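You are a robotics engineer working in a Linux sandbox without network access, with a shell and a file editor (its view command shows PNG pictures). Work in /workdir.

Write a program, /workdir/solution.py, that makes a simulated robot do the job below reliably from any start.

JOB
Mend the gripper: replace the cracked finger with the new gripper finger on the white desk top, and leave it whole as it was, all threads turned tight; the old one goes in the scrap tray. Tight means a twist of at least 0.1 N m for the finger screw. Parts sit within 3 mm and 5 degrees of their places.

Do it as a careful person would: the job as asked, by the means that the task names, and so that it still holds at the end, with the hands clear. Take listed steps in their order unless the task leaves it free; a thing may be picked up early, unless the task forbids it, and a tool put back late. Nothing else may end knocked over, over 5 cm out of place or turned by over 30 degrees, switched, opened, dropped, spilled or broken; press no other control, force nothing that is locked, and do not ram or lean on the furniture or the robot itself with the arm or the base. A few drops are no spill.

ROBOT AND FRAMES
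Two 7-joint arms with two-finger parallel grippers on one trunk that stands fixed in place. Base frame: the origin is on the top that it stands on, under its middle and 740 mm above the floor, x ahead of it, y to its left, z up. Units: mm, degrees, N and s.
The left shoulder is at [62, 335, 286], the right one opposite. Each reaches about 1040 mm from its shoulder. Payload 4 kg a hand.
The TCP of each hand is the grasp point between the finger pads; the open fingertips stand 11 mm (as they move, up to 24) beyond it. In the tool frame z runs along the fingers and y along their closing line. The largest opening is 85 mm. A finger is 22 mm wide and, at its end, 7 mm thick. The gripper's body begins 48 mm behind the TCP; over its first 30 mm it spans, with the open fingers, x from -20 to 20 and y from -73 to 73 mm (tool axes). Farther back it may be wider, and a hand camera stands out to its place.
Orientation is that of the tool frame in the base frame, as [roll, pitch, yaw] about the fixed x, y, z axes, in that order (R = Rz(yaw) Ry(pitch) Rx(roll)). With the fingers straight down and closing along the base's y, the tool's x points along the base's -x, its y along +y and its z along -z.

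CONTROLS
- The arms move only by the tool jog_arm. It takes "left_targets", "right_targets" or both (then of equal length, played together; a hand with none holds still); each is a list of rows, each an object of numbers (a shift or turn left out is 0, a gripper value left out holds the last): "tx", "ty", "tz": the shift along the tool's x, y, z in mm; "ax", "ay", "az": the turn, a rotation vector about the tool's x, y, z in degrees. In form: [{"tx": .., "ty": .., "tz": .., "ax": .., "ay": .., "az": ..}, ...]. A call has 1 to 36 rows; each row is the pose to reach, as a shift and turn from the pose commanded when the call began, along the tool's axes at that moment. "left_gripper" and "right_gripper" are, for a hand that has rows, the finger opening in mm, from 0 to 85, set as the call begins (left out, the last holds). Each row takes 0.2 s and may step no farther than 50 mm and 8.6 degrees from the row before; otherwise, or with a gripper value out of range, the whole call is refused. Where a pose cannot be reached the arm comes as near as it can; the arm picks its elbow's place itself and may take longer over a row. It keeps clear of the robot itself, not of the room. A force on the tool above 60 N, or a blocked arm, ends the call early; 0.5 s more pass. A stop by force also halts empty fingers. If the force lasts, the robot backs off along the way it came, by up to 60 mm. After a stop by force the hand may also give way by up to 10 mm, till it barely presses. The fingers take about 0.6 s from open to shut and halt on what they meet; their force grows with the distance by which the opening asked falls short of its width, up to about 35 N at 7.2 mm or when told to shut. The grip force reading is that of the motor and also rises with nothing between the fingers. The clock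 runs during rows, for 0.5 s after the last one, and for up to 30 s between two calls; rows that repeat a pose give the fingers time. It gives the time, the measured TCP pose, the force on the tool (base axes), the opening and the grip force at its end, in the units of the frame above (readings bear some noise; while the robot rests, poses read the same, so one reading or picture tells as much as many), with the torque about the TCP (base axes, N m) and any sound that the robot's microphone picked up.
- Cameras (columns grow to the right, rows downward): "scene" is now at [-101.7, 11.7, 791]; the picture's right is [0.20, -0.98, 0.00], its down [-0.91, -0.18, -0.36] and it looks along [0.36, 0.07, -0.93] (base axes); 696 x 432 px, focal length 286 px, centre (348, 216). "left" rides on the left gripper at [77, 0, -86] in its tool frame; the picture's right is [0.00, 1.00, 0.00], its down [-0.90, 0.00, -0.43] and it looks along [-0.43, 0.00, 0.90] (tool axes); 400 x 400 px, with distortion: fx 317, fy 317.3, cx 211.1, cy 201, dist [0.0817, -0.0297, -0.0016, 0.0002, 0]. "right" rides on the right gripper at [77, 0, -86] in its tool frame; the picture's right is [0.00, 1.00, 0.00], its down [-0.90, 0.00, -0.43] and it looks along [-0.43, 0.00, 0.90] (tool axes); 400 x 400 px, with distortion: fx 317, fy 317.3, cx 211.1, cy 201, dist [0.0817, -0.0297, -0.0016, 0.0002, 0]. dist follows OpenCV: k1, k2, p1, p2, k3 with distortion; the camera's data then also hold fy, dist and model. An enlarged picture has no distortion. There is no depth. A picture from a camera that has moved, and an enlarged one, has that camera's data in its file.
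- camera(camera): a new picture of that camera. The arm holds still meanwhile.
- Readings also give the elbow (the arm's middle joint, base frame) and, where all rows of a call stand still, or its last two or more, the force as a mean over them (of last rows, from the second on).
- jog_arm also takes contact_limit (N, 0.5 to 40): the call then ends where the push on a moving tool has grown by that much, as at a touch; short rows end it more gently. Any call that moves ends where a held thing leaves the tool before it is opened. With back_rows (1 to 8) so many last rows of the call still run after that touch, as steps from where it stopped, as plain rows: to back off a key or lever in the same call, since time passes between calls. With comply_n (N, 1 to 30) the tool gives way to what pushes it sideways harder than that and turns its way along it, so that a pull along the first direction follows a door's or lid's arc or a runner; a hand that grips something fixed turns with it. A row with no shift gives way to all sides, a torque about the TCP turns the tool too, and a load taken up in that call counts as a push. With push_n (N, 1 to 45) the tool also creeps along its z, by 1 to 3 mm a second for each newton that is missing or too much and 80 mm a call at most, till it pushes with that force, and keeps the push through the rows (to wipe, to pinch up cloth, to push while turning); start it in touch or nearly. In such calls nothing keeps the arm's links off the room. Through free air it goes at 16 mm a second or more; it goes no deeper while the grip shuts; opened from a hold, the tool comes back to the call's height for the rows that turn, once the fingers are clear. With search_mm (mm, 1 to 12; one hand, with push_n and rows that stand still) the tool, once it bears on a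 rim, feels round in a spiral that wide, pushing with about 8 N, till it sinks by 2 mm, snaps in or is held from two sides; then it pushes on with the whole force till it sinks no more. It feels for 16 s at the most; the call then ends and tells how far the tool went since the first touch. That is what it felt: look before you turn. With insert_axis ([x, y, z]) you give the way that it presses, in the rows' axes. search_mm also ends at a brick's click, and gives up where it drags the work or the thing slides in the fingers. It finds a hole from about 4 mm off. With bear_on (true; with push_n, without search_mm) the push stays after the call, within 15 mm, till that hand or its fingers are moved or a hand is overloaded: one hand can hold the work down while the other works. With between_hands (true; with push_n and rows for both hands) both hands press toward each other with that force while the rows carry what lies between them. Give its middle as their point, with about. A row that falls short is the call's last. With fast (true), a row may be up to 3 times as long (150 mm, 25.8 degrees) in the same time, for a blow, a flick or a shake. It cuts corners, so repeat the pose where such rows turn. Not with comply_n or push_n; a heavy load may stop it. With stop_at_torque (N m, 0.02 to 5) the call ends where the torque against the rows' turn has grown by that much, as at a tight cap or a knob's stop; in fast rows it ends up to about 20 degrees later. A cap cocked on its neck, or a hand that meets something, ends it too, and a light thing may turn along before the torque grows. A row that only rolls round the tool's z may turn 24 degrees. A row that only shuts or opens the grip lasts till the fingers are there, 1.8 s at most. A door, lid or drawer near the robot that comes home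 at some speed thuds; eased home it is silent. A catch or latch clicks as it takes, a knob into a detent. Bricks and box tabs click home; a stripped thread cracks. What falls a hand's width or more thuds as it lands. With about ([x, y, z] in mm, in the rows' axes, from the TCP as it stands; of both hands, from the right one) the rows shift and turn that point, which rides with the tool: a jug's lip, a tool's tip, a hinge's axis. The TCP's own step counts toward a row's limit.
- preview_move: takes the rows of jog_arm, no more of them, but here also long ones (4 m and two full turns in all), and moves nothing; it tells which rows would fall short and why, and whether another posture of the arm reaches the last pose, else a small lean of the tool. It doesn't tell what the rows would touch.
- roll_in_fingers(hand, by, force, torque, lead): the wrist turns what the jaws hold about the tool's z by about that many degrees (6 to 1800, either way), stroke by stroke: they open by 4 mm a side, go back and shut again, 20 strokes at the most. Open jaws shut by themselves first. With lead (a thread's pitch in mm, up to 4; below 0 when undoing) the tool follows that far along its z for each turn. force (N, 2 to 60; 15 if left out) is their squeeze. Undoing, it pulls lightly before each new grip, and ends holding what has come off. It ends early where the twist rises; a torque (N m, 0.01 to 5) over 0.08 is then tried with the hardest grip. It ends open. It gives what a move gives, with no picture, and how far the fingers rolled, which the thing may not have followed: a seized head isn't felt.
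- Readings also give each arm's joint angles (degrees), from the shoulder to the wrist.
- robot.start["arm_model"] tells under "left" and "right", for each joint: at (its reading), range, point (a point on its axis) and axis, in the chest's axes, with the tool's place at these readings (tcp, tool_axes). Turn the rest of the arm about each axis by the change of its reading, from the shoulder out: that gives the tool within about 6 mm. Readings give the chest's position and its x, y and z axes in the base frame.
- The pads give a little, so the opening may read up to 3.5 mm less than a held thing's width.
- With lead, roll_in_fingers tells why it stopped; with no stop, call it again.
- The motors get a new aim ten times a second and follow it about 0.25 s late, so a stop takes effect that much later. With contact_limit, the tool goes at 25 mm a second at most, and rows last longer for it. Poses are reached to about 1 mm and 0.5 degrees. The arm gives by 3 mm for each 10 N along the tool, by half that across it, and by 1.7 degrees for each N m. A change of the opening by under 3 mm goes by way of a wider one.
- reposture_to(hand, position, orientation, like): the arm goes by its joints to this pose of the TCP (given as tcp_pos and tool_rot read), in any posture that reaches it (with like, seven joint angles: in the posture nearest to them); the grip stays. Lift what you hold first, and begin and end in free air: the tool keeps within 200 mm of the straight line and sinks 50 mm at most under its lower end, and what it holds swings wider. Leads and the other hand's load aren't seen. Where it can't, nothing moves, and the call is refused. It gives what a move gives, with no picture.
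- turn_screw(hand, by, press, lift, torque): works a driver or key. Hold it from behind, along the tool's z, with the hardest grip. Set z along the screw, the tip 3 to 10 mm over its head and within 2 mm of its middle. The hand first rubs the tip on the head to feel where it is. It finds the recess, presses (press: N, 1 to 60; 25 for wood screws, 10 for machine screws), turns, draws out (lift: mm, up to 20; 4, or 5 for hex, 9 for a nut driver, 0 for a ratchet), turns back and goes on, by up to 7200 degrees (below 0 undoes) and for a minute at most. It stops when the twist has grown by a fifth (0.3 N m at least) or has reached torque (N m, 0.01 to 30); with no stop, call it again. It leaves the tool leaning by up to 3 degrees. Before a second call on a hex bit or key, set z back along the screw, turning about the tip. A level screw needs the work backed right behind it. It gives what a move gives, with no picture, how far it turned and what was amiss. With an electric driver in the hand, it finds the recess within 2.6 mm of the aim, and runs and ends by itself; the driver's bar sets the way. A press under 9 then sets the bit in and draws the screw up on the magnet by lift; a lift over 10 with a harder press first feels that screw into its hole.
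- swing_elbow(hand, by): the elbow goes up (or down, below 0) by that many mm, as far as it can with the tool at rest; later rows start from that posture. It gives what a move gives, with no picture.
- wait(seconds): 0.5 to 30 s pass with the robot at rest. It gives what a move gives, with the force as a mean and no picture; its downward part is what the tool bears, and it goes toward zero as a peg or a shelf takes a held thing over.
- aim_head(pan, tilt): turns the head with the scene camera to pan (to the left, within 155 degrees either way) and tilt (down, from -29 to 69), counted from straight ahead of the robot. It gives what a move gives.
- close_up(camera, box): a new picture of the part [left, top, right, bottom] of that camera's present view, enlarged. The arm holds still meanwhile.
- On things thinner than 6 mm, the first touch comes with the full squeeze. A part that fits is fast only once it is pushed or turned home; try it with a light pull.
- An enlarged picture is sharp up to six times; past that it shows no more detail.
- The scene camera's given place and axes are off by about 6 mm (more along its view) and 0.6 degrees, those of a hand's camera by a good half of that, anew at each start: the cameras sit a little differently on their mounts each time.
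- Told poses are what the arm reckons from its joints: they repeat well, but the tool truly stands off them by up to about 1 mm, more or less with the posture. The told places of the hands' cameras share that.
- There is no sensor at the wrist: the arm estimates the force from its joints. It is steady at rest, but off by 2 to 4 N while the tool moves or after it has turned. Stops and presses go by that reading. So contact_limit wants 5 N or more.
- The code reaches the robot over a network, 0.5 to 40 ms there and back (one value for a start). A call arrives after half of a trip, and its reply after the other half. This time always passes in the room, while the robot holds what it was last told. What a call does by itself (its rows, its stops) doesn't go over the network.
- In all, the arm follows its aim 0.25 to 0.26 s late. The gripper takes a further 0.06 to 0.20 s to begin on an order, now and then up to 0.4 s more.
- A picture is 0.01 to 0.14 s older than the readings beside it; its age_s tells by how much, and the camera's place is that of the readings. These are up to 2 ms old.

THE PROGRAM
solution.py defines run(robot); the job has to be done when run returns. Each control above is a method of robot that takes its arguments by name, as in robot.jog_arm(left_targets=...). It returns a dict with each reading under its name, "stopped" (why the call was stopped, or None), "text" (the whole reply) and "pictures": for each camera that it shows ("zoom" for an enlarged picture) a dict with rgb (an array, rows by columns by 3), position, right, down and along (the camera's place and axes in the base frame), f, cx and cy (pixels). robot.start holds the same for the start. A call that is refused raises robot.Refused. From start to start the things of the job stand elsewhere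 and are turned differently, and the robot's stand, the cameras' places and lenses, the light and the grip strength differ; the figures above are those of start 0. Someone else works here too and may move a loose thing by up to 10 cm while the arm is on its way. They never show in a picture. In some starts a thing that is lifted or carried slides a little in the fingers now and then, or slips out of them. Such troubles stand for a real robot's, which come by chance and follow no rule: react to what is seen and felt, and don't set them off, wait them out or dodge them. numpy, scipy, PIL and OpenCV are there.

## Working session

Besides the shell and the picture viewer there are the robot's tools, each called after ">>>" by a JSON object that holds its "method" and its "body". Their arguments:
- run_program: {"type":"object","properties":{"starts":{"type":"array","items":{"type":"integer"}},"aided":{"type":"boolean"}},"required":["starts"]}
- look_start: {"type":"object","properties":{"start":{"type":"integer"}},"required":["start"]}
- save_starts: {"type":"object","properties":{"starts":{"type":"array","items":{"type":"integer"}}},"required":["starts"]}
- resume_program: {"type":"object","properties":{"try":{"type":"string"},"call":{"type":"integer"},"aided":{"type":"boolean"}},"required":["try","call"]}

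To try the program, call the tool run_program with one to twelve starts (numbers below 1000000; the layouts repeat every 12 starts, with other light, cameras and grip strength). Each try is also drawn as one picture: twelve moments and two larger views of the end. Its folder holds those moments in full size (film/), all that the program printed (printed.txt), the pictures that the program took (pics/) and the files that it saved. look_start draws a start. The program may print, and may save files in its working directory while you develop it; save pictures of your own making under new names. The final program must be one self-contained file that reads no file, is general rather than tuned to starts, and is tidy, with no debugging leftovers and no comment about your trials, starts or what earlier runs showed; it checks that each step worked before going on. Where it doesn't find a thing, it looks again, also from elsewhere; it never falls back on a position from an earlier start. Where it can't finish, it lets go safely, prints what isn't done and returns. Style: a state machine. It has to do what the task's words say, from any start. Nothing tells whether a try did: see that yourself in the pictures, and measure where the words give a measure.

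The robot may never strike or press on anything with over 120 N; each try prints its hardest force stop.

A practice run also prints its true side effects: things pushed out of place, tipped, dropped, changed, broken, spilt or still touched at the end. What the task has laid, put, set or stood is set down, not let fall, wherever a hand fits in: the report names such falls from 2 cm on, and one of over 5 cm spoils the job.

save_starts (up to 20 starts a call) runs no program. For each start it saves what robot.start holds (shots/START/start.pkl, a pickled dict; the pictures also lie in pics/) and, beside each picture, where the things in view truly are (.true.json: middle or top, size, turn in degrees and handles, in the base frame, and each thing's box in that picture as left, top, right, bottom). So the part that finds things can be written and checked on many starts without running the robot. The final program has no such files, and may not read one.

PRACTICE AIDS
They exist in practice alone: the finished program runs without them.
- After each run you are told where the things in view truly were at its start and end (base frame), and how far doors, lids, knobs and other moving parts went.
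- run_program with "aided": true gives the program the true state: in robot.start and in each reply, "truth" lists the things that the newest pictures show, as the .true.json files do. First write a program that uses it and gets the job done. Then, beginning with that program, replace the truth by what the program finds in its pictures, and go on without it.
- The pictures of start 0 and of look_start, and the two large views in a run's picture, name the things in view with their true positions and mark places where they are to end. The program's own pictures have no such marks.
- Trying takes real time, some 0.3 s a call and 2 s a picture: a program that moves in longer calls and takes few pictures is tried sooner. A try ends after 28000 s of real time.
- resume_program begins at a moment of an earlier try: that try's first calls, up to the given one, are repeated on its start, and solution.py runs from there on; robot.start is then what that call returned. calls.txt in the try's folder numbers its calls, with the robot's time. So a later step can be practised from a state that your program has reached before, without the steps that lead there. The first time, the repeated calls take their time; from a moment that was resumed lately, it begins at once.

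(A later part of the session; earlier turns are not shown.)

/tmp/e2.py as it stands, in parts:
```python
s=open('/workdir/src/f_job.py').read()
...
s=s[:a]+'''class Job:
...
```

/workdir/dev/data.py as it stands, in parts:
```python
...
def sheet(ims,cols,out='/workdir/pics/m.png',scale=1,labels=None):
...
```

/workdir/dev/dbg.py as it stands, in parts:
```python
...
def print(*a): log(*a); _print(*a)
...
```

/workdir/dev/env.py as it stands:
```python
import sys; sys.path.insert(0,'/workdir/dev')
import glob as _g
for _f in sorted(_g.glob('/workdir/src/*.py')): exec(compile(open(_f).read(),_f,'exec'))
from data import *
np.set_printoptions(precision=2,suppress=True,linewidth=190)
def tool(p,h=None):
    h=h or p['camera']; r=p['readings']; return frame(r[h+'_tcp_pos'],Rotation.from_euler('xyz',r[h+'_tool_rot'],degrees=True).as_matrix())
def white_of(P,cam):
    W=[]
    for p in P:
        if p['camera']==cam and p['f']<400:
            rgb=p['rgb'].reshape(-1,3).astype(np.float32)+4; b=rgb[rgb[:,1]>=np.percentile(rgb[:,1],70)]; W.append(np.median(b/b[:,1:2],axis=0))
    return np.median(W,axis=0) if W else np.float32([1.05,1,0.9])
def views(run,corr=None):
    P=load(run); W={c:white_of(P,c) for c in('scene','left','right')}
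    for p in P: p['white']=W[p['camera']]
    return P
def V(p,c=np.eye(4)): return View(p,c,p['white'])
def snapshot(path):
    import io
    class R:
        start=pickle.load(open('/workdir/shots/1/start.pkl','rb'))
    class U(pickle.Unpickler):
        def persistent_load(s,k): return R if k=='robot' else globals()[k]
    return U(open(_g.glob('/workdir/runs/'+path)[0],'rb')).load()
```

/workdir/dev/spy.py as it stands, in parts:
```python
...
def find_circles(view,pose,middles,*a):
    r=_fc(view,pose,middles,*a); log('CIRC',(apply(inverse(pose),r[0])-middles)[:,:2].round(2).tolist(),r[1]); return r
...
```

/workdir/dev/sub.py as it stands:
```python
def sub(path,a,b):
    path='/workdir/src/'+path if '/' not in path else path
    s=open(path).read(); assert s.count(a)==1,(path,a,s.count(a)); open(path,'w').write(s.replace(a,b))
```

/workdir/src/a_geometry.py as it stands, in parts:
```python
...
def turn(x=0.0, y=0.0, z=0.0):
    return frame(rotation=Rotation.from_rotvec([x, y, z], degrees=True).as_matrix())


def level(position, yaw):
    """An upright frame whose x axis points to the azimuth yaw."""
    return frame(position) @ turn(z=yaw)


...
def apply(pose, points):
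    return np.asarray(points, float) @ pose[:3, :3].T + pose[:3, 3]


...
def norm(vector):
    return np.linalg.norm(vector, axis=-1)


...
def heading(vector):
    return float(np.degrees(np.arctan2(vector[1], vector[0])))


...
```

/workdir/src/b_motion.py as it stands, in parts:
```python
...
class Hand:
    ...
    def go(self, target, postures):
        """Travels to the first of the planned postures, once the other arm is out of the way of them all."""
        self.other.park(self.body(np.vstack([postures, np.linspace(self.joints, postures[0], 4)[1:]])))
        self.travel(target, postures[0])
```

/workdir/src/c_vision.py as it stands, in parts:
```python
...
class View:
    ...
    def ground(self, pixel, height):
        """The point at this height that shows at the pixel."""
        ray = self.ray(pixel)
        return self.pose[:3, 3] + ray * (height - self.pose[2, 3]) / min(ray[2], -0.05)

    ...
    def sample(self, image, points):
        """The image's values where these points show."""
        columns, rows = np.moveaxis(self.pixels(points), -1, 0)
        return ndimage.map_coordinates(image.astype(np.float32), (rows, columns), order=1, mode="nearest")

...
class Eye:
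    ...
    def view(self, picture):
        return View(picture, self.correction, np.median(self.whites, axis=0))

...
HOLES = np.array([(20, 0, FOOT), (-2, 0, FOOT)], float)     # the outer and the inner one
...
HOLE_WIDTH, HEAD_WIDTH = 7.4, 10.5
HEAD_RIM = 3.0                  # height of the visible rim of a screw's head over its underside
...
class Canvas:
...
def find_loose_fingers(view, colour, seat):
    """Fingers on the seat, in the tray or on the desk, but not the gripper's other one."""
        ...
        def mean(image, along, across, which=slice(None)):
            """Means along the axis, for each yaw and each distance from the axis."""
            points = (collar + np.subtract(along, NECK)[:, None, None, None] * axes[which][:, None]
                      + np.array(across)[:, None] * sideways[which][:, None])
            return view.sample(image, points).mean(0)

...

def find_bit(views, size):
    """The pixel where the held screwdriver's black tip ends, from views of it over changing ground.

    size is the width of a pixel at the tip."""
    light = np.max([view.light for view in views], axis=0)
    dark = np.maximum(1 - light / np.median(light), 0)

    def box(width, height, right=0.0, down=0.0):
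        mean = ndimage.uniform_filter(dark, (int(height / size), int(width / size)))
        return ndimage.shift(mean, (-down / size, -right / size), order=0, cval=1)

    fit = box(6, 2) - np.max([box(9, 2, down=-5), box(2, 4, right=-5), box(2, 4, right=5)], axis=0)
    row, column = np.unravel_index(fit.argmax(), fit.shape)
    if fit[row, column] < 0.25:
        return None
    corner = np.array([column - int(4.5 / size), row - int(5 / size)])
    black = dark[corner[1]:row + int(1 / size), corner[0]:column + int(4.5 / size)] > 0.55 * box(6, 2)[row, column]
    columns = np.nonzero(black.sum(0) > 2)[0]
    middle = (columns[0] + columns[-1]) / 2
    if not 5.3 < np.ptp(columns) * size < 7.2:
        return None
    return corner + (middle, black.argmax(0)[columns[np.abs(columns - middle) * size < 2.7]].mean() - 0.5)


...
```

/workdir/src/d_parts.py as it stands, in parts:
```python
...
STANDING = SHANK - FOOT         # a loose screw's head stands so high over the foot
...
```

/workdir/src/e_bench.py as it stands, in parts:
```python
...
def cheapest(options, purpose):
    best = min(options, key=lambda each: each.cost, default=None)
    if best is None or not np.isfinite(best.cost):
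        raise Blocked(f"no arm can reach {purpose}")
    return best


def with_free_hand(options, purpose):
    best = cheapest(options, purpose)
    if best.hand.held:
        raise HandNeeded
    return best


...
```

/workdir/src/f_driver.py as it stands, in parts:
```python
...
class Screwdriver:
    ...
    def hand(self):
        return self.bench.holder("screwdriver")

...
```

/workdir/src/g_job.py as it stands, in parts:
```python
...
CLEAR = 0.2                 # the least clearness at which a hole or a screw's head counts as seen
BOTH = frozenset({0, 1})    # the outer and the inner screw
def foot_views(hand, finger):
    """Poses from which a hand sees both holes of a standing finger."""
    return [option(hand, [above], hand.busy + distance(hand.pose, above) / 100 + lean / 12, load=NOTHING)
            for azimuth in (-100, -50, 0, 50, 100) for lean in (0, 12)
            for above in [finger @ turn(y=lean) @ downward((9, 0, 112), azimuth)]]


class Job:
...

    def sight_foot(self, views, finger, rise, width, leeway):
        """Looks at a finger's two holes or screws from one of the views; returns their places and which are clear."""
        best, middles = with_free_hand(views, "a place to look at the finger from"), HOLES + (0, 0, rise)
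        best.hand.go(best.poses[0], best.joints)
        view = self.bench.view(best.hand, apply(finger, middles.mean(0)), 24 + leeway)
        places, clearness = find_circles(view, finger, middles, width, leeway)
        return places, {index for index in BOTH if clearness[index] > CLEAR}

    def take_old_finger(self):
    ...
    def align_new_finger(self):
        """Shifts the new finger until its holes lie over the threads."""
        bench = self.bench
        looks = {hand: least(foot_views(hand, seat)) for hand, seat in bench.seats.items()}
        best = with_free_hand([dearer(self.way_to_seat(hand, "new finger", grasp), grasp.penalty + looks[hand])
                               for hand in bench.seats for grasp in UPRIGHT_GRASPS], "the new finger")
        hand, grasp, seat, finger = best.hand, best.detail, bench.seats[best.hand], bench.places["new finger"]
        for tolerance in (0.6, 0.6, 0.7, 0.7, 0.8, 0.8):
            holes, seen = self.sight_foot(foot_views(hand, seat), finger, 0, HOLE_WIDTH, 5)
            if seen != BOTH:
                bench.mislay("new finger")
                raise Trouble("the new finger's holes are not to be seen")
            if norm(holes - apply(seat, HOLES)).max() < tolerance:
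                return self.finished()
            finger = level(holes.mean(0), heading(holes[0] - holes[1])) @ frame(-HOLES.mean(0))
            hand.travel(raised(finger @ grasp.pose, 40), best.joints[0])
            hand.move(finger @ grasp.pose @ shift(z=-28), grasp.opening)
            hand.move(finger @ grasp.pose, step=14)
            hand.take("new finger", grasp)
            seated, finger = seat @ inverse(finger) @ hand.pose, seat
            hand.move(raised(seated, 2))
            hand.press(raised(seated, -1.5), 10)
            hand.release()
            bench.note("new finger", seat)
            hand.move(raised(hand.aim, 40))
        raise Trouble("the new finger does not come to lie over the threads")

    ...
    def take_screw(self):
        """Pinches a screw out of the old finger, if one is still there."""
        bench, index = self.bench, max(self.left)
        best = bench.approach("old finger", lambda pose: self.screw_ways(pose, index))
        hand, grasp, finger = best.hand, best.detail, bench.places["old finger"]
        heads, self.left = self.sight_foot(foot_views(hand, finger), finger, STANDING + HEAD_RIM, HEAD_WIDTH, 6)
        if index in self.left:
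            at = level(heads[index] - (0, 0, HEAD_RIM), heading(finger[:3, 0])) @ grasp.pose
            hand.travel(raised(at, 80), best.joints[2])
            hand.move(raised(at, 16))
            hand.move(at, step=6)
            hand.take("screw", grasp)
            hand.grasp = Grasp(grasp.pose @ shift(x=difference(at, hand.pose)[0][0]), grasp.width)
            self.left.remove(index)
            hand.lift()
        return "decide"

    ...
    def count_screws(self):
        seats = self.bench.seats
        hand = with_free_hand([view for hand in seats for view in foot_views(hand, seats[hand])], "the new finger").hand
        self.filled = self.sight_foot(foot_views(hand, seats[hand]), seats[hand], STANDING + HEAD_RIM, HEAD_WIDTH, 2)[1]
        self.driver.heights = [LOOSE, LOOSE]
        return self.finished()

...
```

View /workdir/runs/048_start49/film.png

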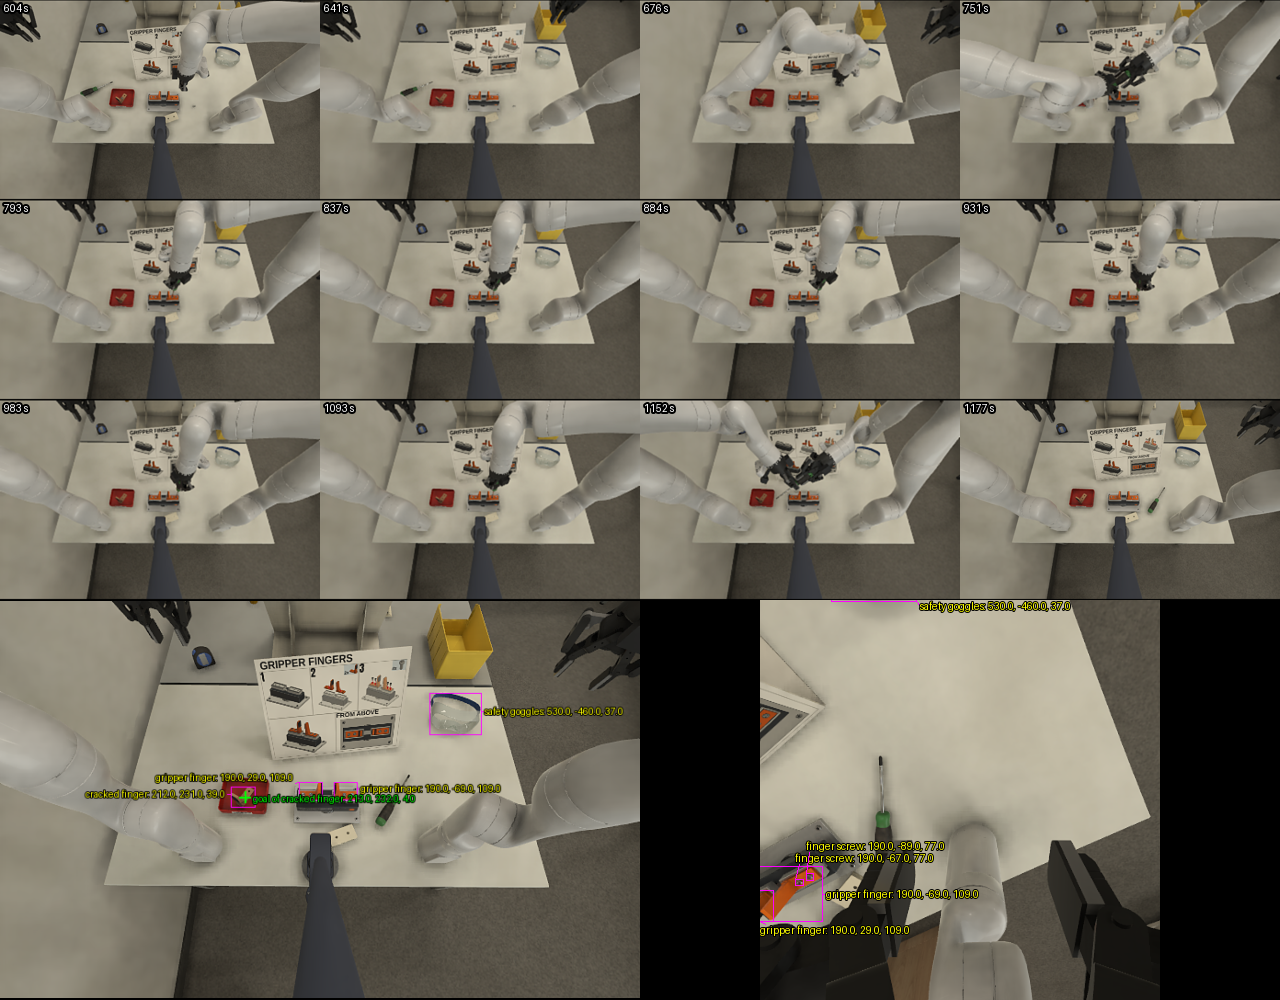

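```bash
cd /workdir && awk '/== take_screw call 315/,/== pick_driver/' runs/048_start49/log.txt | cut -c1-200 | grep -v "close_up" | head -110
```

```text
== take_screw call 315 t 605 cpu 1
  316 repos t 609.2 r [211.1, 230.7, 168.0] [-179.9, 0.1, -30.0] F [0.0, 0.0, -0.5] op 20.0 0.1 q [75, 43, 1, 68, 0, 68, -104] like [75, 43, 0, 68, 0, 69, -105]  
  317 jog_a t 610.5 r [211.2, 230.8, 167.7] [-179.9, 0.1, -30.0] F [0.5, 0.1, -0.8] op 22.1 0.1 q [75, 43, 1, 68, 0, 68, -104]   
CAND old finger [(0.97, '[210.9 230.5   4. ] yaw -30.4 tilt 0')]
  319 repos t 612.0 r [218.9, 225.8, 115.6] [179.9, 0.0, -30.5] F [-0.4, 0.7, -1.0] op 22.1 0.0 q [74, 46, 1, 73, -1, 61, -104] like [74, 46, 0, 73, 0, 61, -105]  
CIRC [[2.47, 2.02], [0.68, 0.11]] [0.11 0.34]
  321 repos t 613.0 r [212.8, 229.5, 117.9] [179.9, 0.0, -30.5] F [1.1, -0.5, -2.1] op 22.1 0.2 q [75, 46, 1, 72, -1, 62, -105] like [75, 46, 0, 72, 0, 62, -105]  
  322 jog_a t 613.9 r [212.9, 230.4, 54.7] [180.0, 0.0, -30.5] F [-0.3, 1.1, 0.4] op 22.1 0.2 q [75, 51, 1, 75, -1, 54, -104]   
  323 jog_a t 615.0 r [212.9, 229.6, 37.1] [179.9, 0.0, -30.5] F [0.2, -1.4, -2.0] op 22.1 0.1 q [75, 52, 1, 76, -1, 52, -104]   
  324 jog_a t 615.9 r [212.8, 229.7, 38.5] [179.9, 0.0, -30.5] F [-0.3, -1.0, -1.4] op 10.8 24.6 q [75, 52, 1, 76, -1, 52, -104]   
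  325 jog_a t 617.0 r [212.6, 230.0, 54.3] [179.9, 0.0, -30.5] F [0.2, 0.9, -1.4] op 10.8 24.8 q [75, 51, 1, 75, -1, 54, -104]   
  326 jog_a t 618.1 r [212.6, 229.5, 117.9] [179.9, 0.0, -30.5] F [1.9, -0.6, 0.1] op 10.8 24.8 q [75, 46, 1, 72, -1, 62, -104]   
== set_screw call 326 t 618 cpu 2
  327 repos t 619.3 l [223.9, 425.2, 430.0] [179.8, -0.1, 29.7] F [-0.8, 0.5, 0.0] op 20.0 0.1 q [-28, -17, 2, 98, 0, 99, 0] like [-30, -17, 0, 97, 0, 99, 0]  
  328 repos t 621.2 r [223.2, 85.7, 258.6] [-175.3, -5.7, -57.9] F [0.5, -0.3, -0.4] op 10.8 25.0 q [89, 22, 22, 90, 0, 69, -126] like [89, 22, 23, 90, -1, 69, -125]  
  329 repos t 623.5 r [189.9, -71.8, 188.0] [180.0, 0.0, -89.9] F [-0.3, 0.2, -1.0] op 10.8 25.0 q [106, 8, 48, 125, -8, 50, -142] like [108, 10, 51, 124, -11, 50, -141]  
  330 jog_a t 624.6 r [190.4, -72.2, 121.3] [180.0, -0.1, -90.4] F [-1.0, -2.0, -0.4] op 10.3 24.6 q [97, 18, 43, 131, -21, 37, -130]   
  331 jog_a t 625.3 r [190.3, -71.8, 119.1] [180.0, -0.1, -90.5] F [-1.6, -1.8, -0.7] op 10.3 24.2 q [97, 19, 42, 132, -21, 36, -129]   
  332 jog_a t 626.2 r [190.7, -71.7, 113.2] [180.0, -0.1, -90.4] F [1.1, 1.4, 0.6] op 10.3 24.8 q [96, 20, 41, 132, -22, 35, -128]   
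PRESS short 0.20
  333 jog_a t 627.3 r [190.2, -71.6, 106.0] [180.0, 0.0, -90.5] F [0.0, 0.3, 1.3] op 10.3 24.8 q [95, 21, 40, 132, -24, 34, -126]   
PRESS short -0.00
  334 jog_a t 628.0 r [190.2, -71.6, 106.0] [180.0, -0.1, -90.4] F [-0.2, 0.0, 1.3] op 10.3 24.5 q [95, 21, 40, 132, -24, 34, -126]   
  335 jog_a t 629.4 r [190.2, -71.6, 106.0] [180.0, -0.1, -90.4] F [0.5, 0.3, 0.3] op 22.3 0.1 q [95, 21, 40, 132, -24, 34, -126]   
  336 jog_a t 630.5 r [190.6, -72.5, 198.1] [180.0, 0.1, -90.4] F [0.1, 1.1, -1.6] op 22.3 0.0 q [106, 7, 48, 124, -6, 52, -145]   
== count_screws call 336 t 630 cpu 2
  337 repos t 631.9 l [285.5, 459.9, 430.0] [179.8, 0.1, 29.7] F [-1.2, -1.5, -0.9] op 20.0 0.1 q [-27, -7, 3, 90, 0, 97, 0] like [-30, -7, 0, 90, 0, 97, 0]  
  338 repos t 632.9 r [190.5, -79.6, 185.9] [179.9, -0.1, -90.5] F [0.1, -0.4, -0.5] op 22.3 0.0 q [105, 7, 48, 126, -7, 49, -143] like [110, 10, 53, 125, -11, 49, -140]  
CIRC [[0.87, 0.27], [-0.04, 0.2]] [0.2  0.57]
== take_loose_screw call 339 t 633 cpu 2
  340 repos t 640.9 r [378.0, -291.0, 430.0] [179.8, 0.1, 7.0] F [1.1, 0.3, -0.6] op 22.3 0.0 q [29, 0, 22, 84, 0, 96, 0] like [7, 1, 0, 83, 0, 96, 0]  
CAND screw [(0.84, '[ 162.6 -206.1    5.1] yaw 0.0 tilt 77'), (0.8, '[ 517.2 -256.4    5.1] yaw 0.0 tilt 77'), (0.8, '[ 98.8 -82.6   5.1] yaw 0.0 tilt 77')]
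CAND screw [(0.58, '[184.4 304.7   5.1] yaw 0.0 tilt 77'), (0.49, '[108.7 263.9   5.1] yaw 0.0 tilt 77'), (0.41, '[ 21.9 115.9   5.1] yaw 0.0 tilt 77')]
CAND screw []
CAND screw [(0.84, '[ 166.4 -209.     5.1] yaw 0.0 tilt 77'), (0.8, '[ 92.1 -78.9   5.1] yaw 0.0 tilt 77'), (0.76, '[ 80.  -45.1   5.1] yaw 0.0 tilt 77')]
CAND screw [(0.84, '[ 167.1 -208.4    5.1] yaw 0.0 tilt 77'), (0.51, '[ 131.1 -259.8    5.1] yaw 0.0 tilt 77')]
CAND screw []
CAND screw [(0.8, '[ 92.4 -79.4   5.1] yaw 0.0 tilt 77'), (0.8, '[ 79.9 -45.1   5.1] yaw 0.0 tilt 77'), (0.56, '[ 59.9 -30.6   5.1] yaw 0.0 tilt 77')]
CAND screw [(0.81, '[ 167.3 -209.1    5.1] yaw 0.0 tilt 77'), (0.51, '[ 131.  -259.7    5.1] yaw 0.0 tilt 77'), (0.04, '[  66.5 -236.4    5.1] yaw 0.0 tilt 77')]
CAND screw [(0.84, '[ 162.6 -206.1    5.1] yaw 0.0 tilt 77'), (0.8, '[ 517.2 -256.4    5.1] yaw 0.0 tilt 77'), (0.8, '[ 98.8 -82.6   5.1] yaw 0.0 tilt 77')]
  353 repos t 645.3 r [163.0, -205.8, 359.6] [-179.9, 0.1, 0.1] F [0.9, 1.4, -1.2] op 22.3 0.0 q [47, -21, -1, 113, -1, 88, -48] like [50, -21, 0, 113, 0, 89, -50]  
CAND screw [(0.84, '[ 165.4 -209.3    5.1] yaw 0.0 tilt 77'), (0.8, '[ 95.4 -80.9   5.1] yaw 0.0 tilt 77'), (0.8, '[ 82.3 -46.3   5.1] yaw 0.0 tilt 77')]
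CAND screw [(0.94, '[ 164.5 -205.6    5.1] yaw -77.7 tilt 77')]
  356 repos t 652.2 r [300.0, -330.3, 429.4] [-179.8, 0.2, 0.1] F [0.9, -0.7, -0.5] op 22.3 0.0 q [0, -10, 0, 93, 0, 97, 1] like [0, -10, 0, 93, 0, 97, 0]  
  357 repos t 655.3 l [445.7, 152.9, 492.5] [-179.5, 0.1, -24.2] F [0.5, 0.9, -0.8] op 20.0 0.0 q [24, 19, -2, 50, 1, 112, -1] like [25, 18, 0, 50, 1, 112, -1]  
  358 repos t 658.6 l [163.4, -203.4, 154.6] [-179.8, -0.1, -77.6] F [-0.8, 0.5, 1.7] op 20.0 0.0 q [78, 39, -2, 79, 2, 62, -2] like [79, 39, 0, 79, 0, 62, -1]  
  359 jog_a t 659.8 l [163.6, -203.3, 154.7] [-179.8, -0.1, -77.6] F [-1.1, 0.4, 1.7] op 22.1 0.0 q [78, 39, -2, 79, 2, 62, -2]   
CAND screw [(0.84, '[ 165.7 -208.1    5.1] yaw 0.0 tilt 77'), (0.0, '[ 60.  -59.8   5.1] yaw 0.0 tilt 77'), (0.0, '[261.5   8.6   5.1] yaw 0.0 tilt 77')]
CAND screw [(1.0, '[ 164.1 -204.3    5.1] yaw -78.7 tilt 77')]
  362 jog_a t 660.9 l [163.7, -202.1, 94.6] [-179.9, 0.0, -78.5] F [-1.2, -0.5, 1.0] op 22.1 0.1 q [78, 44, -2, 83, 2, 54, -2]   
CAND screw [(0.99, '[ 164.3 -203.9    5.1] yaw -78.5 tilt 77')]
  364 jog_a t 661.9 l [163.8, -201.6, 57.2] [-179.9, -0.1, -78.5] F [-1.4, -2.2, 0.4] op 22.1 0.0 q [78, 47, -2, 85, 2, 48, -2]   
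  365 jog_a t 664.2 l [164.2, -201.7, 24.8] [-179.9, 0.0, -78.5] F [1.4, 1.0, 1.8] op 22.1 0.2 q [78, 50, -2, 86, 2, 45, -2]   
  366 jog_a t 665.3 l [164.2, -201.7, 24.8] [-179.8, 0.0, -78.5] F [1.4, 1.0, 1.4] op 10.8 25.1 q [78, 50, -2, 86, 2, 45, -2]   
GOT screw left LOOSE_PINCHES[0] op 10.8 at [ 164.3 -203.9    5.1] yaw -78.5 tilt 77 stopover [ 320.  -240.     5.1] yaw -90.0 tilt 77
  367 jog_a t 666.4 l [164.1, -202.0, 41.0] [-179.9, -0.1, -78.5] F [1.6, 0.9, -2.3] op 10.8 24.8 q [78, 48, -2, 85, 2, 46, -2]   
  368 jog_a t 667.7 l [163.8, -201.9, 105.1] [-179.8, 0.0, -78.5] F [1.1, 0.7, -1.4] op 10.8 24.5 q [78, 43, -1, 82, 1, 55, -1]   
== stop_over call 368 t 668 cpu 8
  369 repos t 669.7 r [285.0, -460.7, 429.9] [-179.7, 0.1, -30.0] F [1.5, 0.6, -0.7] op 22.3 0.1 q [-28, -7, 2, 90, 0, 97, 0] like [-30, -7, 0, 90, 0, 97, 0]  
  370 repos t 671.9 l [319.8, -238.0, 103.7] [-179.9, 0.2, -90.1] F [0.5, 2.0, -1.5] op 10.8 24.5 q [65, 53, -1, 60, 1, 67, 24] like [65, 53, 0, 60, 0, 67, 25]  
  371 jog_a t 673.0 l [320.1, -238.0, 39.7] [180.0, -0.1, -90.0] F [0.5, 1.3, -0.8] op 10.8 25.0 q [64, 58, -2, 64, 2, 59, 24]   
  372 jog_a t 675.6 l [320.4, -238.1, 24.9] [180.0, 0.0, -90.1] F [0.7, 0.1, 2.5] op 10.8 24.3 q [64, 59, -2, 64, 2, 57, 24]  STOP stopped in row 11 (left hand): the force on the tool changed by as mu
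  373 jog_a t 676.4 l [320.4, -238.2, 24.8] [180.0, -0.1, -90.1] F [-0.9, 1.5, 3.6] op 10.8 24.5 q [64, 59, -2, 64, 2, 57, 24]   
PRESS short 2.40
  374 jog_a t 677.1 l [320.4, -238.2, 24.9] [180.0, -0.1, -90.1] F [-0.7, 0.9, 2.5] op 10.8 25.4 q [64, 59, -2, 64, 2, 57, 24]   
  375 jog_a t 678.5 l [320.2, -238.4, 24.6] [180.0, -0.1, -90.1] F [-1.7, 0.2, 1.5] op 22.3 0.1 q [64, 59, -2, 64, 2, 57, 24]   
  376 jog_a t 679.8 l [319.9, -237.6, 155.0] [-179.9, -0.1, -90.0] F [0.7, 0.2, -2.3] op 22.3 0.1 q [64, 50, -3, 57, 2, 73, 24]   
== take_loose_screw call 376 t 680 cpu 8
  377 repos t 686.9 l [320.1, -118.7, 178.6] [179.8, -54.8, -90.1] F [-0.8, -1.6, -2.1] op 22.3 0.2 q [64, 34, 37, 129, -108, 63, 147] like [65, 36, 39, 129, -109, 65, 147]  
  378 repos t 688.3 l [319.8, -118.5, 97.8] [179.8, -55.0, -90.0] F [-0.2, 1.1, 0.2] op 22.3 0.0 q [58, 48, 30, 131, -119, 70, 161] like [59, 48, 30, 130, -120, 70, 161]  
  379 jog_a t 689.0 l [319.8, -118.5, 98.0] [179.8, -55.0, -90.0] F [-0.2, 1.2, -0.1] op 22.3 0.0 q [58, 47, 30, 131, -119, 70, 161]   
CAND screw [(0.84, '[ 319.6 -240.7    5.1] yaw 0.0 tilt 77'), (0.76, '[ 384.3 -178.2    5.1] yaw 0.0 tilt 77'), (0.33, '[ 247.1 -128.1    5.1] yaw 0.0 tilt 77')]
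CAND screw [(0.95, '[ 318.9 -238.     5.1] yaw -85.9 tilt 77')]
  382 jog_a t 690.1 l [313.2, -166.0, 63.9] [179.4, -55.1, -85.5] F [-0.6, 0.2, -0.9] op 22.3 0.1 q [65, 53, 27, 128, -133, 68, 160]   
CAND screw [(0.94, '[ 318.7 -237.8    5.1] yaw -87.1 tilt 77')]
  384 jog_a t 691.0 l [315.7, -196.5, 41.8] [179.6, -55.1, -86.6] F [-0.6, 0.4, -0.9] op 22.3 0.0 q [66, 57, 25, 122, -135, 66, 159]   
  385 jog_a t 693.3 l [317.1, -223.1, 23.1] [179.6, -55.1, -86.6] F [-0.2, 0.9, 0.6] op 22.3 0.1 q [68, 60, 24, 117, -137, 64, 157]   
  386 jog_a t 694.2 l [318.3, -223.4, 23.3] [179.6, -55.2, -86.6] F [-1.0, 0.1, 0.8] op 10.3 24.1 q [68, 60, 24, 117, -137, 64, 157]   
GOT screw left CORNER_PINCHES[0] op 10.3 at [ 318.7 -237.8    5.1] yaw -87.1 tilt 77 stopover False
  387 jog_a t 695.2 l [317.3, -222.9, 39.4] [179.6, -55.1, -86.6] F [0.4, 0.8, -1.6] op 10.3 0.1 q [68, 57, 25, 118, -136, 62, 156]   
  388 jog_a t 696.3 l [317.5, -223.1, 103.4] [179.7, -55.1, -86.7] F [0.2, 0.2, -1.8] op 10.3 24.9 q [69, 48, 26, 119, -129, 56, 150]   
== set_screw call 388 t 696 cpu 8
  389 repos t 698.8 l [316.4, -219.6, 277.0] [179.7, -55.2, -87.0] F [-1.5, -1.3, -2.5] op 10.3 24.5 q [67, 23, 23, 113, -98, 39, 118] like [68, 24, 23, 112, -98, 39, 118]  
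  390 repos t 706.4 l [190.0, -104.0, 186.4] [180.0, 22.0, -90.2] F [1.0, -1.1, -2.8] op 10.3 25.3 q [76, 41, -1, 73, 6, 87, 12] like [77, 41, 0, 73, 5, 87, 12]  
  391 jog_a t 708.2 l [189.9, -104.2, 119.2] [180.0, 22.0, -90.2] F [-1.3, 0.6, -1.0] op 10.3 24.8 q [76, 46, -1, 77, 6, 78, 11]   
  392 jog_a t 708.9 l [189.8, -104.1, 115.7] [180.0, 22.0, -90.2] F [-0.7, 0.5, -0.5] op 10.3 24.9 q [76, 46, -1, 77, 6, 78, 11]   
  393 jog_a t 709.8 l [190.0, -104.1, 110.5] [180.0, 22.0, -90.2] F [0.9, -0.9, 0.4] op 10.3 24.9 q [76, 47, -1, 78, 6, 77, 11]   
PRESS short 0.19
  394 jog_a t 711.0 l [190.7, -104.1, 107.4] [180.0, 22.0, -90.2] F [0.6, 3.2, 8.2] op 10.3 25.0 q [76, 47, -1, 78, 6, 77, 11]   
PRESS short 4.09
  395 jog_a t 711.7 l [190.6, -104.1, 107.4] [180.0, 22.0, -90.2] F [1.0, 1.3, -0.2] op 10.3 25.1 q [76, 47, -1, 78, 6, 77, 11]   
  396 jog_a t 712.6 l [190.6, -104.1, 107.4] [180.0, 22.0, -90.2] F [1.1, 0.7, -0.9] op 22.3 0.0 q [76, 47, -1, 78, 6, 77, 11]   
  397 jog_a t 713.6 l [190.6, -104.0, 196.5] [180.0, 21.9, -90.2] F [0.8, 0.6, -2.0] op 22.3 0.2 q [76, 41, -2, 72, 6, 89, 12]   
== count_screws call 397 t 714 cpu 8
  398 repos t 714.8 r [224.0, -425.4, 429.9] [-179.8, -0.1, -29.9] F [1.2, 0.9, -0.9] op 22.3 0.0 q [-28, -17, 2, 98, 0, 99, 0] like [-30, -17, 0, 97, 0, 99, 0]  
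  399 repos t 717.3 l [190.1, -79.1, 186.3] [179.9, 0.1, -90.5] F [0.6, -1.1, 0.8] op 22.3 0.0 q [73, 24, 1, 100, -1, 56, 19] like [72, 24, 0, 100, 0, 56, 18]  
CIRC [[0.15, 0.05], [0.1, 0.09]] [0.68 0.59]
== pick_driver call 400 t 717 cpu 9
```

```bash
cd /workdir && cat dev/data.py; cat > dev/v8.py <<'EOF'
exec(open('/workdir/dev/env.py').read())
import sys
def inside(view,pose,place):
    disc=np.array([(x,y,0) for x in np.arange(-5,5.1,.5) for y in np.arange(-5,5.1,.5) if np.hypot(x,y)<4.7])
    ring=np.array([turn(z=a)[:3,0]*7.5 for a in range(0,360,10)])
    e=view.excess
    return view.sample(e,place+disc).mean()/max(np.percentile(view.sample(e,place+ring),75),0.05)
for r in sum((runs(p) for p in sys.argv[1:]),[]):
    for p in views(r):
        if p['camera']=='scene' or not p['truth'] or p['tag'] not in('take_screw','align_new_finger','count_screws') or p['f']<700: continue
        v=V(p); T=p['truth']
        fs=[t for t in T if 'finger' in t['name'] and 'screw' not in t['name']]
        c=v.ground(v.centre*0+np.array(v.light.shape[::-1])/2,82 if p['tag']!='take_screw' else 12)
        t=min(fs,key=lambda t:norm(np.array(t['centre'][:2])-c[:2]))
        pose=level((*t['centre'][:2],t['foot_top_z'][0]),t['yaw'])
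        mids=HOLES+(0,0,STANDING+HEAD_RIM)
        there=[any(norm(np.array(s['centre'][:2])-m[:2])<4 for s in T if 'screw' in s['name']) for m in apply(pose,mids)]
        pl,cl=find_circles(v,pose,mids,HEAD_WIDTH,6)
        print(r[-11:],p['n'],p['tag'][:5],there,'clear',cl,'inside',np.array([inside(v,pose,q) for q in pl]))
EOF
python3 dev/v8.py 045_ 046_ 048_ 2>&1 | cut -c1-150 | sort -k3,5 | head -70
```

```text
import pickle,glob,cv2,numpy as np
LAYOUTS=[((110,69,90),(174,-121,86),(191,181,179),(248,50,54),(44,-176,39)),
((190,-69,-90),(44,112,-66),(209,-229,-33),(91,-64,-70),(213,232,-92)),
((190,-269,-90),(116,-109,-176),(189,-438,-2),(82,-191,-54),(246,14,-85)),
((190,-269,-90),(309,-158,-145),(110,-446,-23),(76,-143,-81),(211,25,62)),
((190,-169,-90),(113,12,-32),(261,-330,-7),(13,-127,-108),(238,148,-106)),
((190,-69,-90),(79,186,-1),(239,-158,26),(69,-147,-59),(242,201,-80)),
((190,-169,-90),(126,57,-124),(226,-271,-25),(19,-166,-121),(253,94,113)),
((140,-119,-90),(83,78,-1),(91,-221,4),(12,-115,-110),(208,186,-101)),
((410,169,90),(530,-202,33),(408,358,-173),(564,54,64),(370,-132,91)),
((190,-69,-90),(98,194,15),(210,-186,-13),(91,98,-104),(243,173,-105)),
((110,69,90),(193,-88,64),(233,220,-148),(266,-21,93),(41,-184,-178)),
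((110,69,90),(222,-95,-131),(226,225,161),(244,67,103),(53,-170,95))]   # cracked, new, driver, holder, tray
def load(run):
    out=[]
    with open(f'/workdir/runs/{run}/rec.pkl','rb') as f:
        while True:
            try: p=pickle.load(f)
            except EOFError: break
            p['rgb']=np.ascontiguousarray(cv2.imdecode(np.frombuffer(p.pop('png'),np.uint8),1)[...,::-1]); p['run']=run; p['layout']=int(run.split('start')[1])%12; out.append(p)
    return out
def runs(pat='03[56]_*'): return sorted((r.split('/')[-2] for r in glob.glob(f'/workdir/runs/{pat}/rec.pkl')),key=lambda r:(int(r.split('start')[1])%12,r))
def sheet(ims,cols,out='/workdir/pics/m.png',scale=1,labels=None):
    ims=[np.ascontiguousarray(i) if i.ndim==3 else np.dstack([i]*3) for i in ims]
    if scale!=1: ims=[cv2.resize(i,None,fx=scale,fy=scale,interpolation=cv2.INTER_AREA if scale<1 else cv2.INTER_CUBIC) for i in ims]
    h=max(i.shape[0] for i in ims); w=max(i.shape[1] for i in ims); W=np.zeros((h*((len(ims)+cols-1)//cols),w*cols,3),np.uint8)
    for k,i in enumerate(ims):
        i=i.copy()
        if labels: cv2.putText(i,str(labels[k]),(2,12),0,.4,(0,255,255))
        W[k//cols*h:k//cols*h+i.shape[0],k%cols*w:k%cols*w+i.shape[1]]=i
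    cv2.imwrite(out,W[...,::-1])
```

```bash
cd /workdir && python3 dev/v8.py '045_*' '046_*' '048_*' 2>&1 | cut -c1-150 | sort -k3,5 | head -70
```

```text
045_start49 311 align [False, False] clear [0.18 0.17] inside [0.6  0.62]
045_start53 294 align [False, False] clear [0.14 0.15] inside [0.65 0.67]
045_start53 305 align [False, False] clear [0.19 0.18] inside [0.63 0.65]
045_start54 250 align [False, False] clear [0.19 0.19] inside [0.59 0.61]
045_start54 261 align [False, False] clear [0.2  0.19] inside [0.59 0.6 ]
045_start55 261 align [False, False] clear [0.2  0.18] inside [0.59 0.61]
045_start57 250 align [False, False] clear [0.19 0.17] inside [0.61 0.64]
045_start58 242 align [False, False] clear [0.18 0.17] inside [0.64 0.64]
046_start48 249 align [False, False] clear [0.19 0.18] inside [0.63 0.63]
046_start49 300 align [False, False] clear [0.19 0.18] inside [0.6  0.62]
046_start50 245 align [False, False] clear [0.19 0.18] inside [0.6  0.62]
046_start53 266 align [False, False] clear [0.15 0.16] inside [0.66 0.67]
046_start53 277 align [False, False] clear [0.19 0.17] inside [0.63 0.66]
046_start59 278 align [False, False] clear [0.14 0.01] inside [0.05 0.36]
046_start59 286 align [False, False] clear [0.   0.01] inside [0.99 0.97]
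046_start59 294 align [False, False] clear [0.   0.01] inside [0.99 0.97]
046_start59 307 align [False, False] clear [0.   0.01] inside [0.98 0.97]
046_start59 336 align [False, False] clear [0.   0.01] inside [0.99 0.97]
046_start59 344 align [False, False] clear [0.   0.01] inside [0.99 0.97]
046_start59 352 align [False, False] clear [0.   0.01] inside [0.99 0.97]
046_start63 290 align [False, False] clear [0.2  0.18] inside [0.59 0.61]
046_start64 287 align [False, False] clear [0.2  0.18] inside [0.58 0.61]
046_start68 250 align [False, False] clear [0.2  0.18] inside [0.59 0.61]
048_start49 339 count [False, True] clear [0.19 0.57] inside [0.62 0.09]
048_start49 400 count [True, True] clear [0.69 0.58] inside [-0.01  0.12]
045_start49 337 take_ [False, True] clear [0.13 0.35] inside [0.77 0.17]
045_start53 332 take_ [False, True] clear [0.11 0.4 ] inside [0.75 0.19]
045_start54 289 take_ [False, True] clear [0.12 0.44] inside [0.77 0.15]
045_start55 288 take_ [False, True] clear [0.08 0.41] inside [0.73 0.07]
045_start57 276 take_ [False, True] clear [0.09 0.37] inside [0.78 0.1 ]
045_start58 271 take_ [False, True] clear [0.09 0.34] inside [0.77 0.17]
046_start48 276 take_ [False, True] clear [0.11 0.39] inside [0.67 0.09]
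046_start49 320 take_ [False, True] clear [0.13 0.37] inside [0.77 0.15]
046_start49 325 take_ [False, True] clear [0.13 0.36] inside [0.77 0.16]
046_start49 330 take_ [False, True] clear [0.13 0.37] inside [0.77 0.15]
046_start49 356 take_ [False, True] clear [0.12 0.36] inside [0.77 0.16]
046_start49 361 take_ [False, True] clear [0.13 0.35] inside [0.77 0.16]
046_start49 366 take_ [False, True] clear [0.12 0.35] inside [0.78 0.16]
046_start49 371 take_ [False, True] clear [0.12 0.35] inside [0.77 0.15]
046_start50 284 take_ [False, True] clear [0.12 0.43] inside [0.7  0.08]
046_start53 304 take_ [False, True] clear [0.09 0.41] inside [0.75 0.17]
046_start53 309 take_ [False, True] clear [0.09 0.42] inside [0.75 0.17]
046_start63 318 take_ [False, True] clear [0.12 0.46] inside [0.75 0.03]
046_start64 319 take_ [False, True] clear [0.1  0.42] inside [0.78 0.13]
046_start68 277 take_ [False, True] clear [0.12 0.41] inside [0.73 0.13]
048_start49 320 take_ [False, True] clear [0.12 0.34] inside [0.77 0.19]
045_start49 317 take_ [True, True] clear [0.43 0.34] inside [0.05 0.17]
045_start53 311 take_ [True, True] clear [0.59 0.41] inside [0.02 0.19]
045_start54 267 take_ [True, True] clear [0.56 0.43] inside [-0.01  0.16]
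045_start55 267 take_ [True, True] clear [0.53 0.39] inside [-0.08  0.07]
045_start57 256 take_ [True, True] clear [0.44 0.37] inside [-0.01  0.08]
045_start58 249 take_ [True, True] clear [0.46 0.35] inside [0.1  0.17]
046_start48 255 take_ [True, True] clear [0.46 0.41] inside [0.07 0.05]
046_start49 306 take_ [True, True] clear [0.45 0.36] inside [0.05 0.15]
046_start50 251 take_ [True, True] clear [0.51 0.41] inside [-0.09  0.08]
046_start53 283 take_ [True, True] clear [0.6  0.43] inside [0.01 0.18]
046_start63 296 take_ [True, True] clear [0.56 0.44] inside [-0.09  0.03]
046_start64 295 take_ [True, True] clear [0.54 0.4 ] inside [-0.02  0.14]
046_start68 256 take_ [True, True] clear [0.57 0.4 ] inside [-0.04  0.14]
```

```bash
cd /workdir && python3 - <<'EOF'
import sys; sys.path.insert(0,'dev')
from sub import sub
sub('c_vision.py','''def find_bit(views, size):''','''def shows_steel(view, place):
    """Whether a screw's head at this place hides the colour of the foot, as an empty hole does not."""
    inside, around = (view.sample(view.excess, [place + turn(z=angle)[:3, 0] * reach for angle in range(0, 360, 10) for reach in reaches])
                      for reaches in ((1.7, 2.9, 3.7, 4.4), (7.5,)))
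    return inside.mean() < 0.4 * np.percentile(around, 75)


def find_bit(views, size):''')
f='g_job.py'
sub(f,'''    def sight_foot(self, views, finger, rise, width, leeway):
        """Looks at a finger's two holes or screws from one of the views; returns their places and which are clear."""
        best, middles = with_free_hand(views, "a place to look at the finger from"), HOLES + (0, 0, rise)
        best.hand.go(best.poses[0], best.joints)
        view = self.bench.view(best.hand, apply(finger, middles.mean(0)), 24 + leeway)
        places, clearness = find_circles(view, finger, middles, width, leeway)
        return places, {index for index in BOTH if clearness[index] > CLEAR}
''','''    def view_foot(self, hand, finger):
        best = cheapest(foot_views(hand, finger), "a place to look at the finger from")
        hand.go(best.poses[0], best.joints)
        return self.bench.view(hand, apply(finger, HOLES.mean(0) + (0, 0, 4)), 30)

    def sight_screws(self, hand, finger):
        """The places of the loose screws in a standing finger, by their holes."""
        view = self.view_foot(hand, finger)
        heads, clearness = find_circles(view, finger, HOLES + (0, 0, STANDING + HEAD_RIM), HEAD_WIDTH, 6)
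        return {index: heads[index] - (0, 0, HEAD_RIM) for index in BOTH if clearness[index] > CLEAR and shows_steel(view, heads[index])}
''')
sub(f,'''            holes, seen = self.sight_foot(foot_views(hand, seat), finger, 0, HOLE_WIDTH, 5)
            if seen != BOTH:''','''            holes, clearness = find_circles(self.view_foot(hand, finger), finger, HOLES, HOLE_WIDTH, 5)
            if clearness.min() < CLEAR:''')
sub(f,'''        heads, self.left = self.sight_foot(foot_views(hand, finger), finger, STANDING + HEAD_RIM, HEAD_WIDTH, 6)
        if index in self.left:
            at = level(heads[index] - (0, 0, HEAD_RIM), heading(finger[:3, 0])) @ grasp.pose''','''        screws = self.sight_screws(hand, finger)
        self.left = set(screws)
        if index in screws:
            at = level(screws[index], heading(finger[:3, 0])) @ grasp.pose''')
sub(f,'''self.sight_foot(foot_views(hand, seats[hand]), seats[hand], STANDING + HEAD_RIM, HEAD_WIDTH, 2)[1]''','set(self.sight_screws(hand, seats[hand]))')
s=open('dev/v8.py').read().replace("np.array([inside(v,pose,q) for q in pl]))","np.array([inside(v,pose,q) for q in pl]),'BAD' if [bool(c>CLEAR and shows_steel(v,q)) for c,q in zip(cl,pl)]!=there else 'ok')"); open('dev/v8.py','w').write(s)
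EOF
python3 dev/v8.py '045_*' '046_*' '048_*' 2>&1 | awk '{print $NF}' | sort | uniq -c
cat > dev/v9.py <<'EOF'
exec(open('/workdir/dev/env.py').read())
P=[p for p in views('046_start59') if p['n'] in(258,260,262,264,266)]
seat=level((110,69,74),90)
for p in P:
    print(p['n'],p['tag'],p['f'],[(t['name'],t['centre'],t['yaw'],t['tilt']) for t in p['truth'] if t['name']=='gripper finger' and t['centre'][2]<60])
    for s,q in find_loose_fingers(V(p),'orange',seat): print('    %.3f'%s,q[:3,3],'z axis',q[:3,2],'x axis',q[:3,0])
sheet([p['rgb'] for p in P],3)
EOF
python3 dev/v9.py; python3 dev/v6.py '046_start48' '046_start63' '046_start68' | cut -c1-150
```

```text
     59 ok
260 take_new_finger 325.5 [('gripper finger', [286.0, -35.0, 32.0], 88.0, 90)]
    0.960 [268.7  -68.11  32.  ] z axis [0.45 0.89 0.  ] x axis [-0. -0.  1.]
264 take_new_finger 325.5 [('gripper finger', [286.0, -35.0, 32.0], 88.0, 90)]
    0.960 [274.07 -68.5   32.  ] z axis [0.43 0.9  0.  ] x axis [-0. -0.  1.]
266 take_new_finger 651.9 [('gripper finger', [286.0, -35.0, 32.0], 88.0, 90)]
    0.961 [273.08 -68.98  32.  ] z axis [0.44 0.9  0.  ] x axis [-0. -0.  1.]
046_start48 12 gripp 0.0 f326 cam [-141. -291.  516.] score 0.88 [2.4 1.2 0. ] [ 0.  0. -6.] 1 0.1s
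046_start48 14 crack 74.0 f660 cam [ 14. -77. 257.] score 0.99 [-2.4  1.7  0. ] [0. 0. 1.] 1 0.0s
046_start48 27 crack 74.0 f660 cam [ -3. -76. 256.] score 0.99 [ 0.8 -0.4  0. ] [0. 0. 1.] 1 0.0s
046_start48 216 gripp 74.0 f326 cam [  5.  -1. 291.] score 0.99 [-1.9 -2.5  0. ] [0. 0. 1.] 1 0.0s
046_start48 216 crack 74.0 f326 cam [-103.    1.  291.] score 0.94 [1.2 3.2 0. ] [0. 0. 0.] 2 0.1s
046_start48 218 crack 74.0 f754 cam [-102.    0.  231.] score 0.98 [1.8 2.9 0. ] [0. 0. 1.] 2 0.1s
046_start48 225 gripp 0.0 f326 cam [ -0. -51. 405.] score 0.98 [-2.7  1.4  0. ] [0. 0. 1.] 1 0.5s
046_start48 225 gripp 74.0 f326 cam [ 96. 115. 330.] score 0.91 [ 0.8 -2.6  0. ] [0. 0. 0.] 1 0.1s
046_start48 234 gripp 0.0 f326 cam [-82.  -0. 292.] score 0.97 [2.  2.9 0. ] [0. 0. 1.] 2 0.4s
046_start48 236 gripp 0.0 f750 cam [-101.   -3.  230.] score 0.98 [2.4 2.3 0. ] [0. 0. 1.] 2 0.3s
046_start48 253 crack 4.0 f326 cam [-55.  -1. 250.] score 0.97 [1.3 2.  0. ] [ 0.  0. -0.] 2 0.3s
046_start48 273 crack 4.0 f326 cam [-77.  -3. 251.] score 0.96 [0.9 2.7 0. ] [0. 0. 1.] 2 0.3s
046_start63 12 gripp 0.0 f326 cam [-47. 184. 516.] score 0.95 [-2.   1.4  0. ] [0. 0. 1.] 1 0.3s
046_start63 14 gripp 0.0 f326 cam [-47. 184. 516.] score 0.95 [-2.1  1.3  0. ] [0. 0. 1.] 1 0.2s
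046_start63 16 crack 74.0 f663 cam [-10.  74. 256.] score 0.99 [0.6 1.4 0. ] [ 0.  0. -1.] 1 0.0s
046_start63 31 crack 74.0 f663 cam [ -4.  75. 256.] score 0.99 [-0.5  3.   0. ] [ 0.  0. -1.] 1 0.0s
046_start63 218 crack 74.0 cam [-207.   -0.  222.] NONE
046_start63 227 crack 74.0 f326 cam [-169.    7.  264.] score 0.89 [-2.9  0.3  0. ] [0. 0. 0.] 1 0.0s
046_start63 236 crack 74.0 f326 cam [-21.   2. 304.] score 0.97 [ 0.7 -2.5  0. ] [0. 0. 0.] 1 0.0s
046_start63 238 crack 74.0 f717 cam [  5.  -2. 246.] score 0.99 [ 1.5 -2.1  0. ] [ 0.  0. -0.] 1 0.0s
046_start63 255 gripp 0.0 f326 cam [-165.   -9.  263.] score 0.90 [-1.2  1.   0. ] [0. 0. 0.] 1 0.2s
046_start63 257 gripp 0.0 f764 cam [-142.   -3.  206.] score 0.94 [-1.8 -0.   0. ] [ 0.  0. -1.] 1 0.1s
046_start63 316 crack 4.0 f326 cam [123.   1. 231.] score 0.98 [0.  0.7 0. ] [0. 0. 0.] 1 0.1s
046_start68 11 crack 74.0 f326 cam [113. -44. 442.] score 0.97 [-1.1  1.5  0. ] [ 0.  0. -1.] 1 0.1s
046_start68 14 crack 74.0 f660 cam [  8. -65. 256.] score 0.99 [0.2 0.8 0. ] [0. 0. 0.] 1 0.0s
046_start68 27 crack 74.0 f660 cam [ -5. -77. 256.] score 0.98 [-0.8 -0.5  0. ] [0. 0. 1.] 1 0.0s
046_start68 217 gripp 74.0 f326 cam [-149.    1.  291.] score 0.95 [2.3 1.  0. ] [ 0.  0. -1.] 2 0.3s
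046_start68 217 crack 74.0 f326 cam [ 51.  -1. 291.] score 0.99 [-2.5 -1.6  0. ] [ 0.  0. -0.] 1 0.0s
046_start68 219 crack 74.0 f680 cam [ 52.  -2. 231.] score 0.99 [-2.  -1.4  0. ] [ 0.  0. -0.] 1 0.0s
046_start68 236 gripp 0.0 f326 cam [ -9.  13. 303.] score 0.98 [-2.3 -1.4  0. ] [ 0.  0. -0.] 1 0.1s
046_start68 238 gripp 0.0 f710 cam [  6.  -0. 245.] score 0.99 [-2.  -0.8  0. ] [ 0.  0. -0.] 1 0.1s
046_start68 275 crack 4.0 f326 cam [123.   1. 230.] score 0.98 [-4.  0.  0.] [ 0.  0. -0.] 1 0.1s
```

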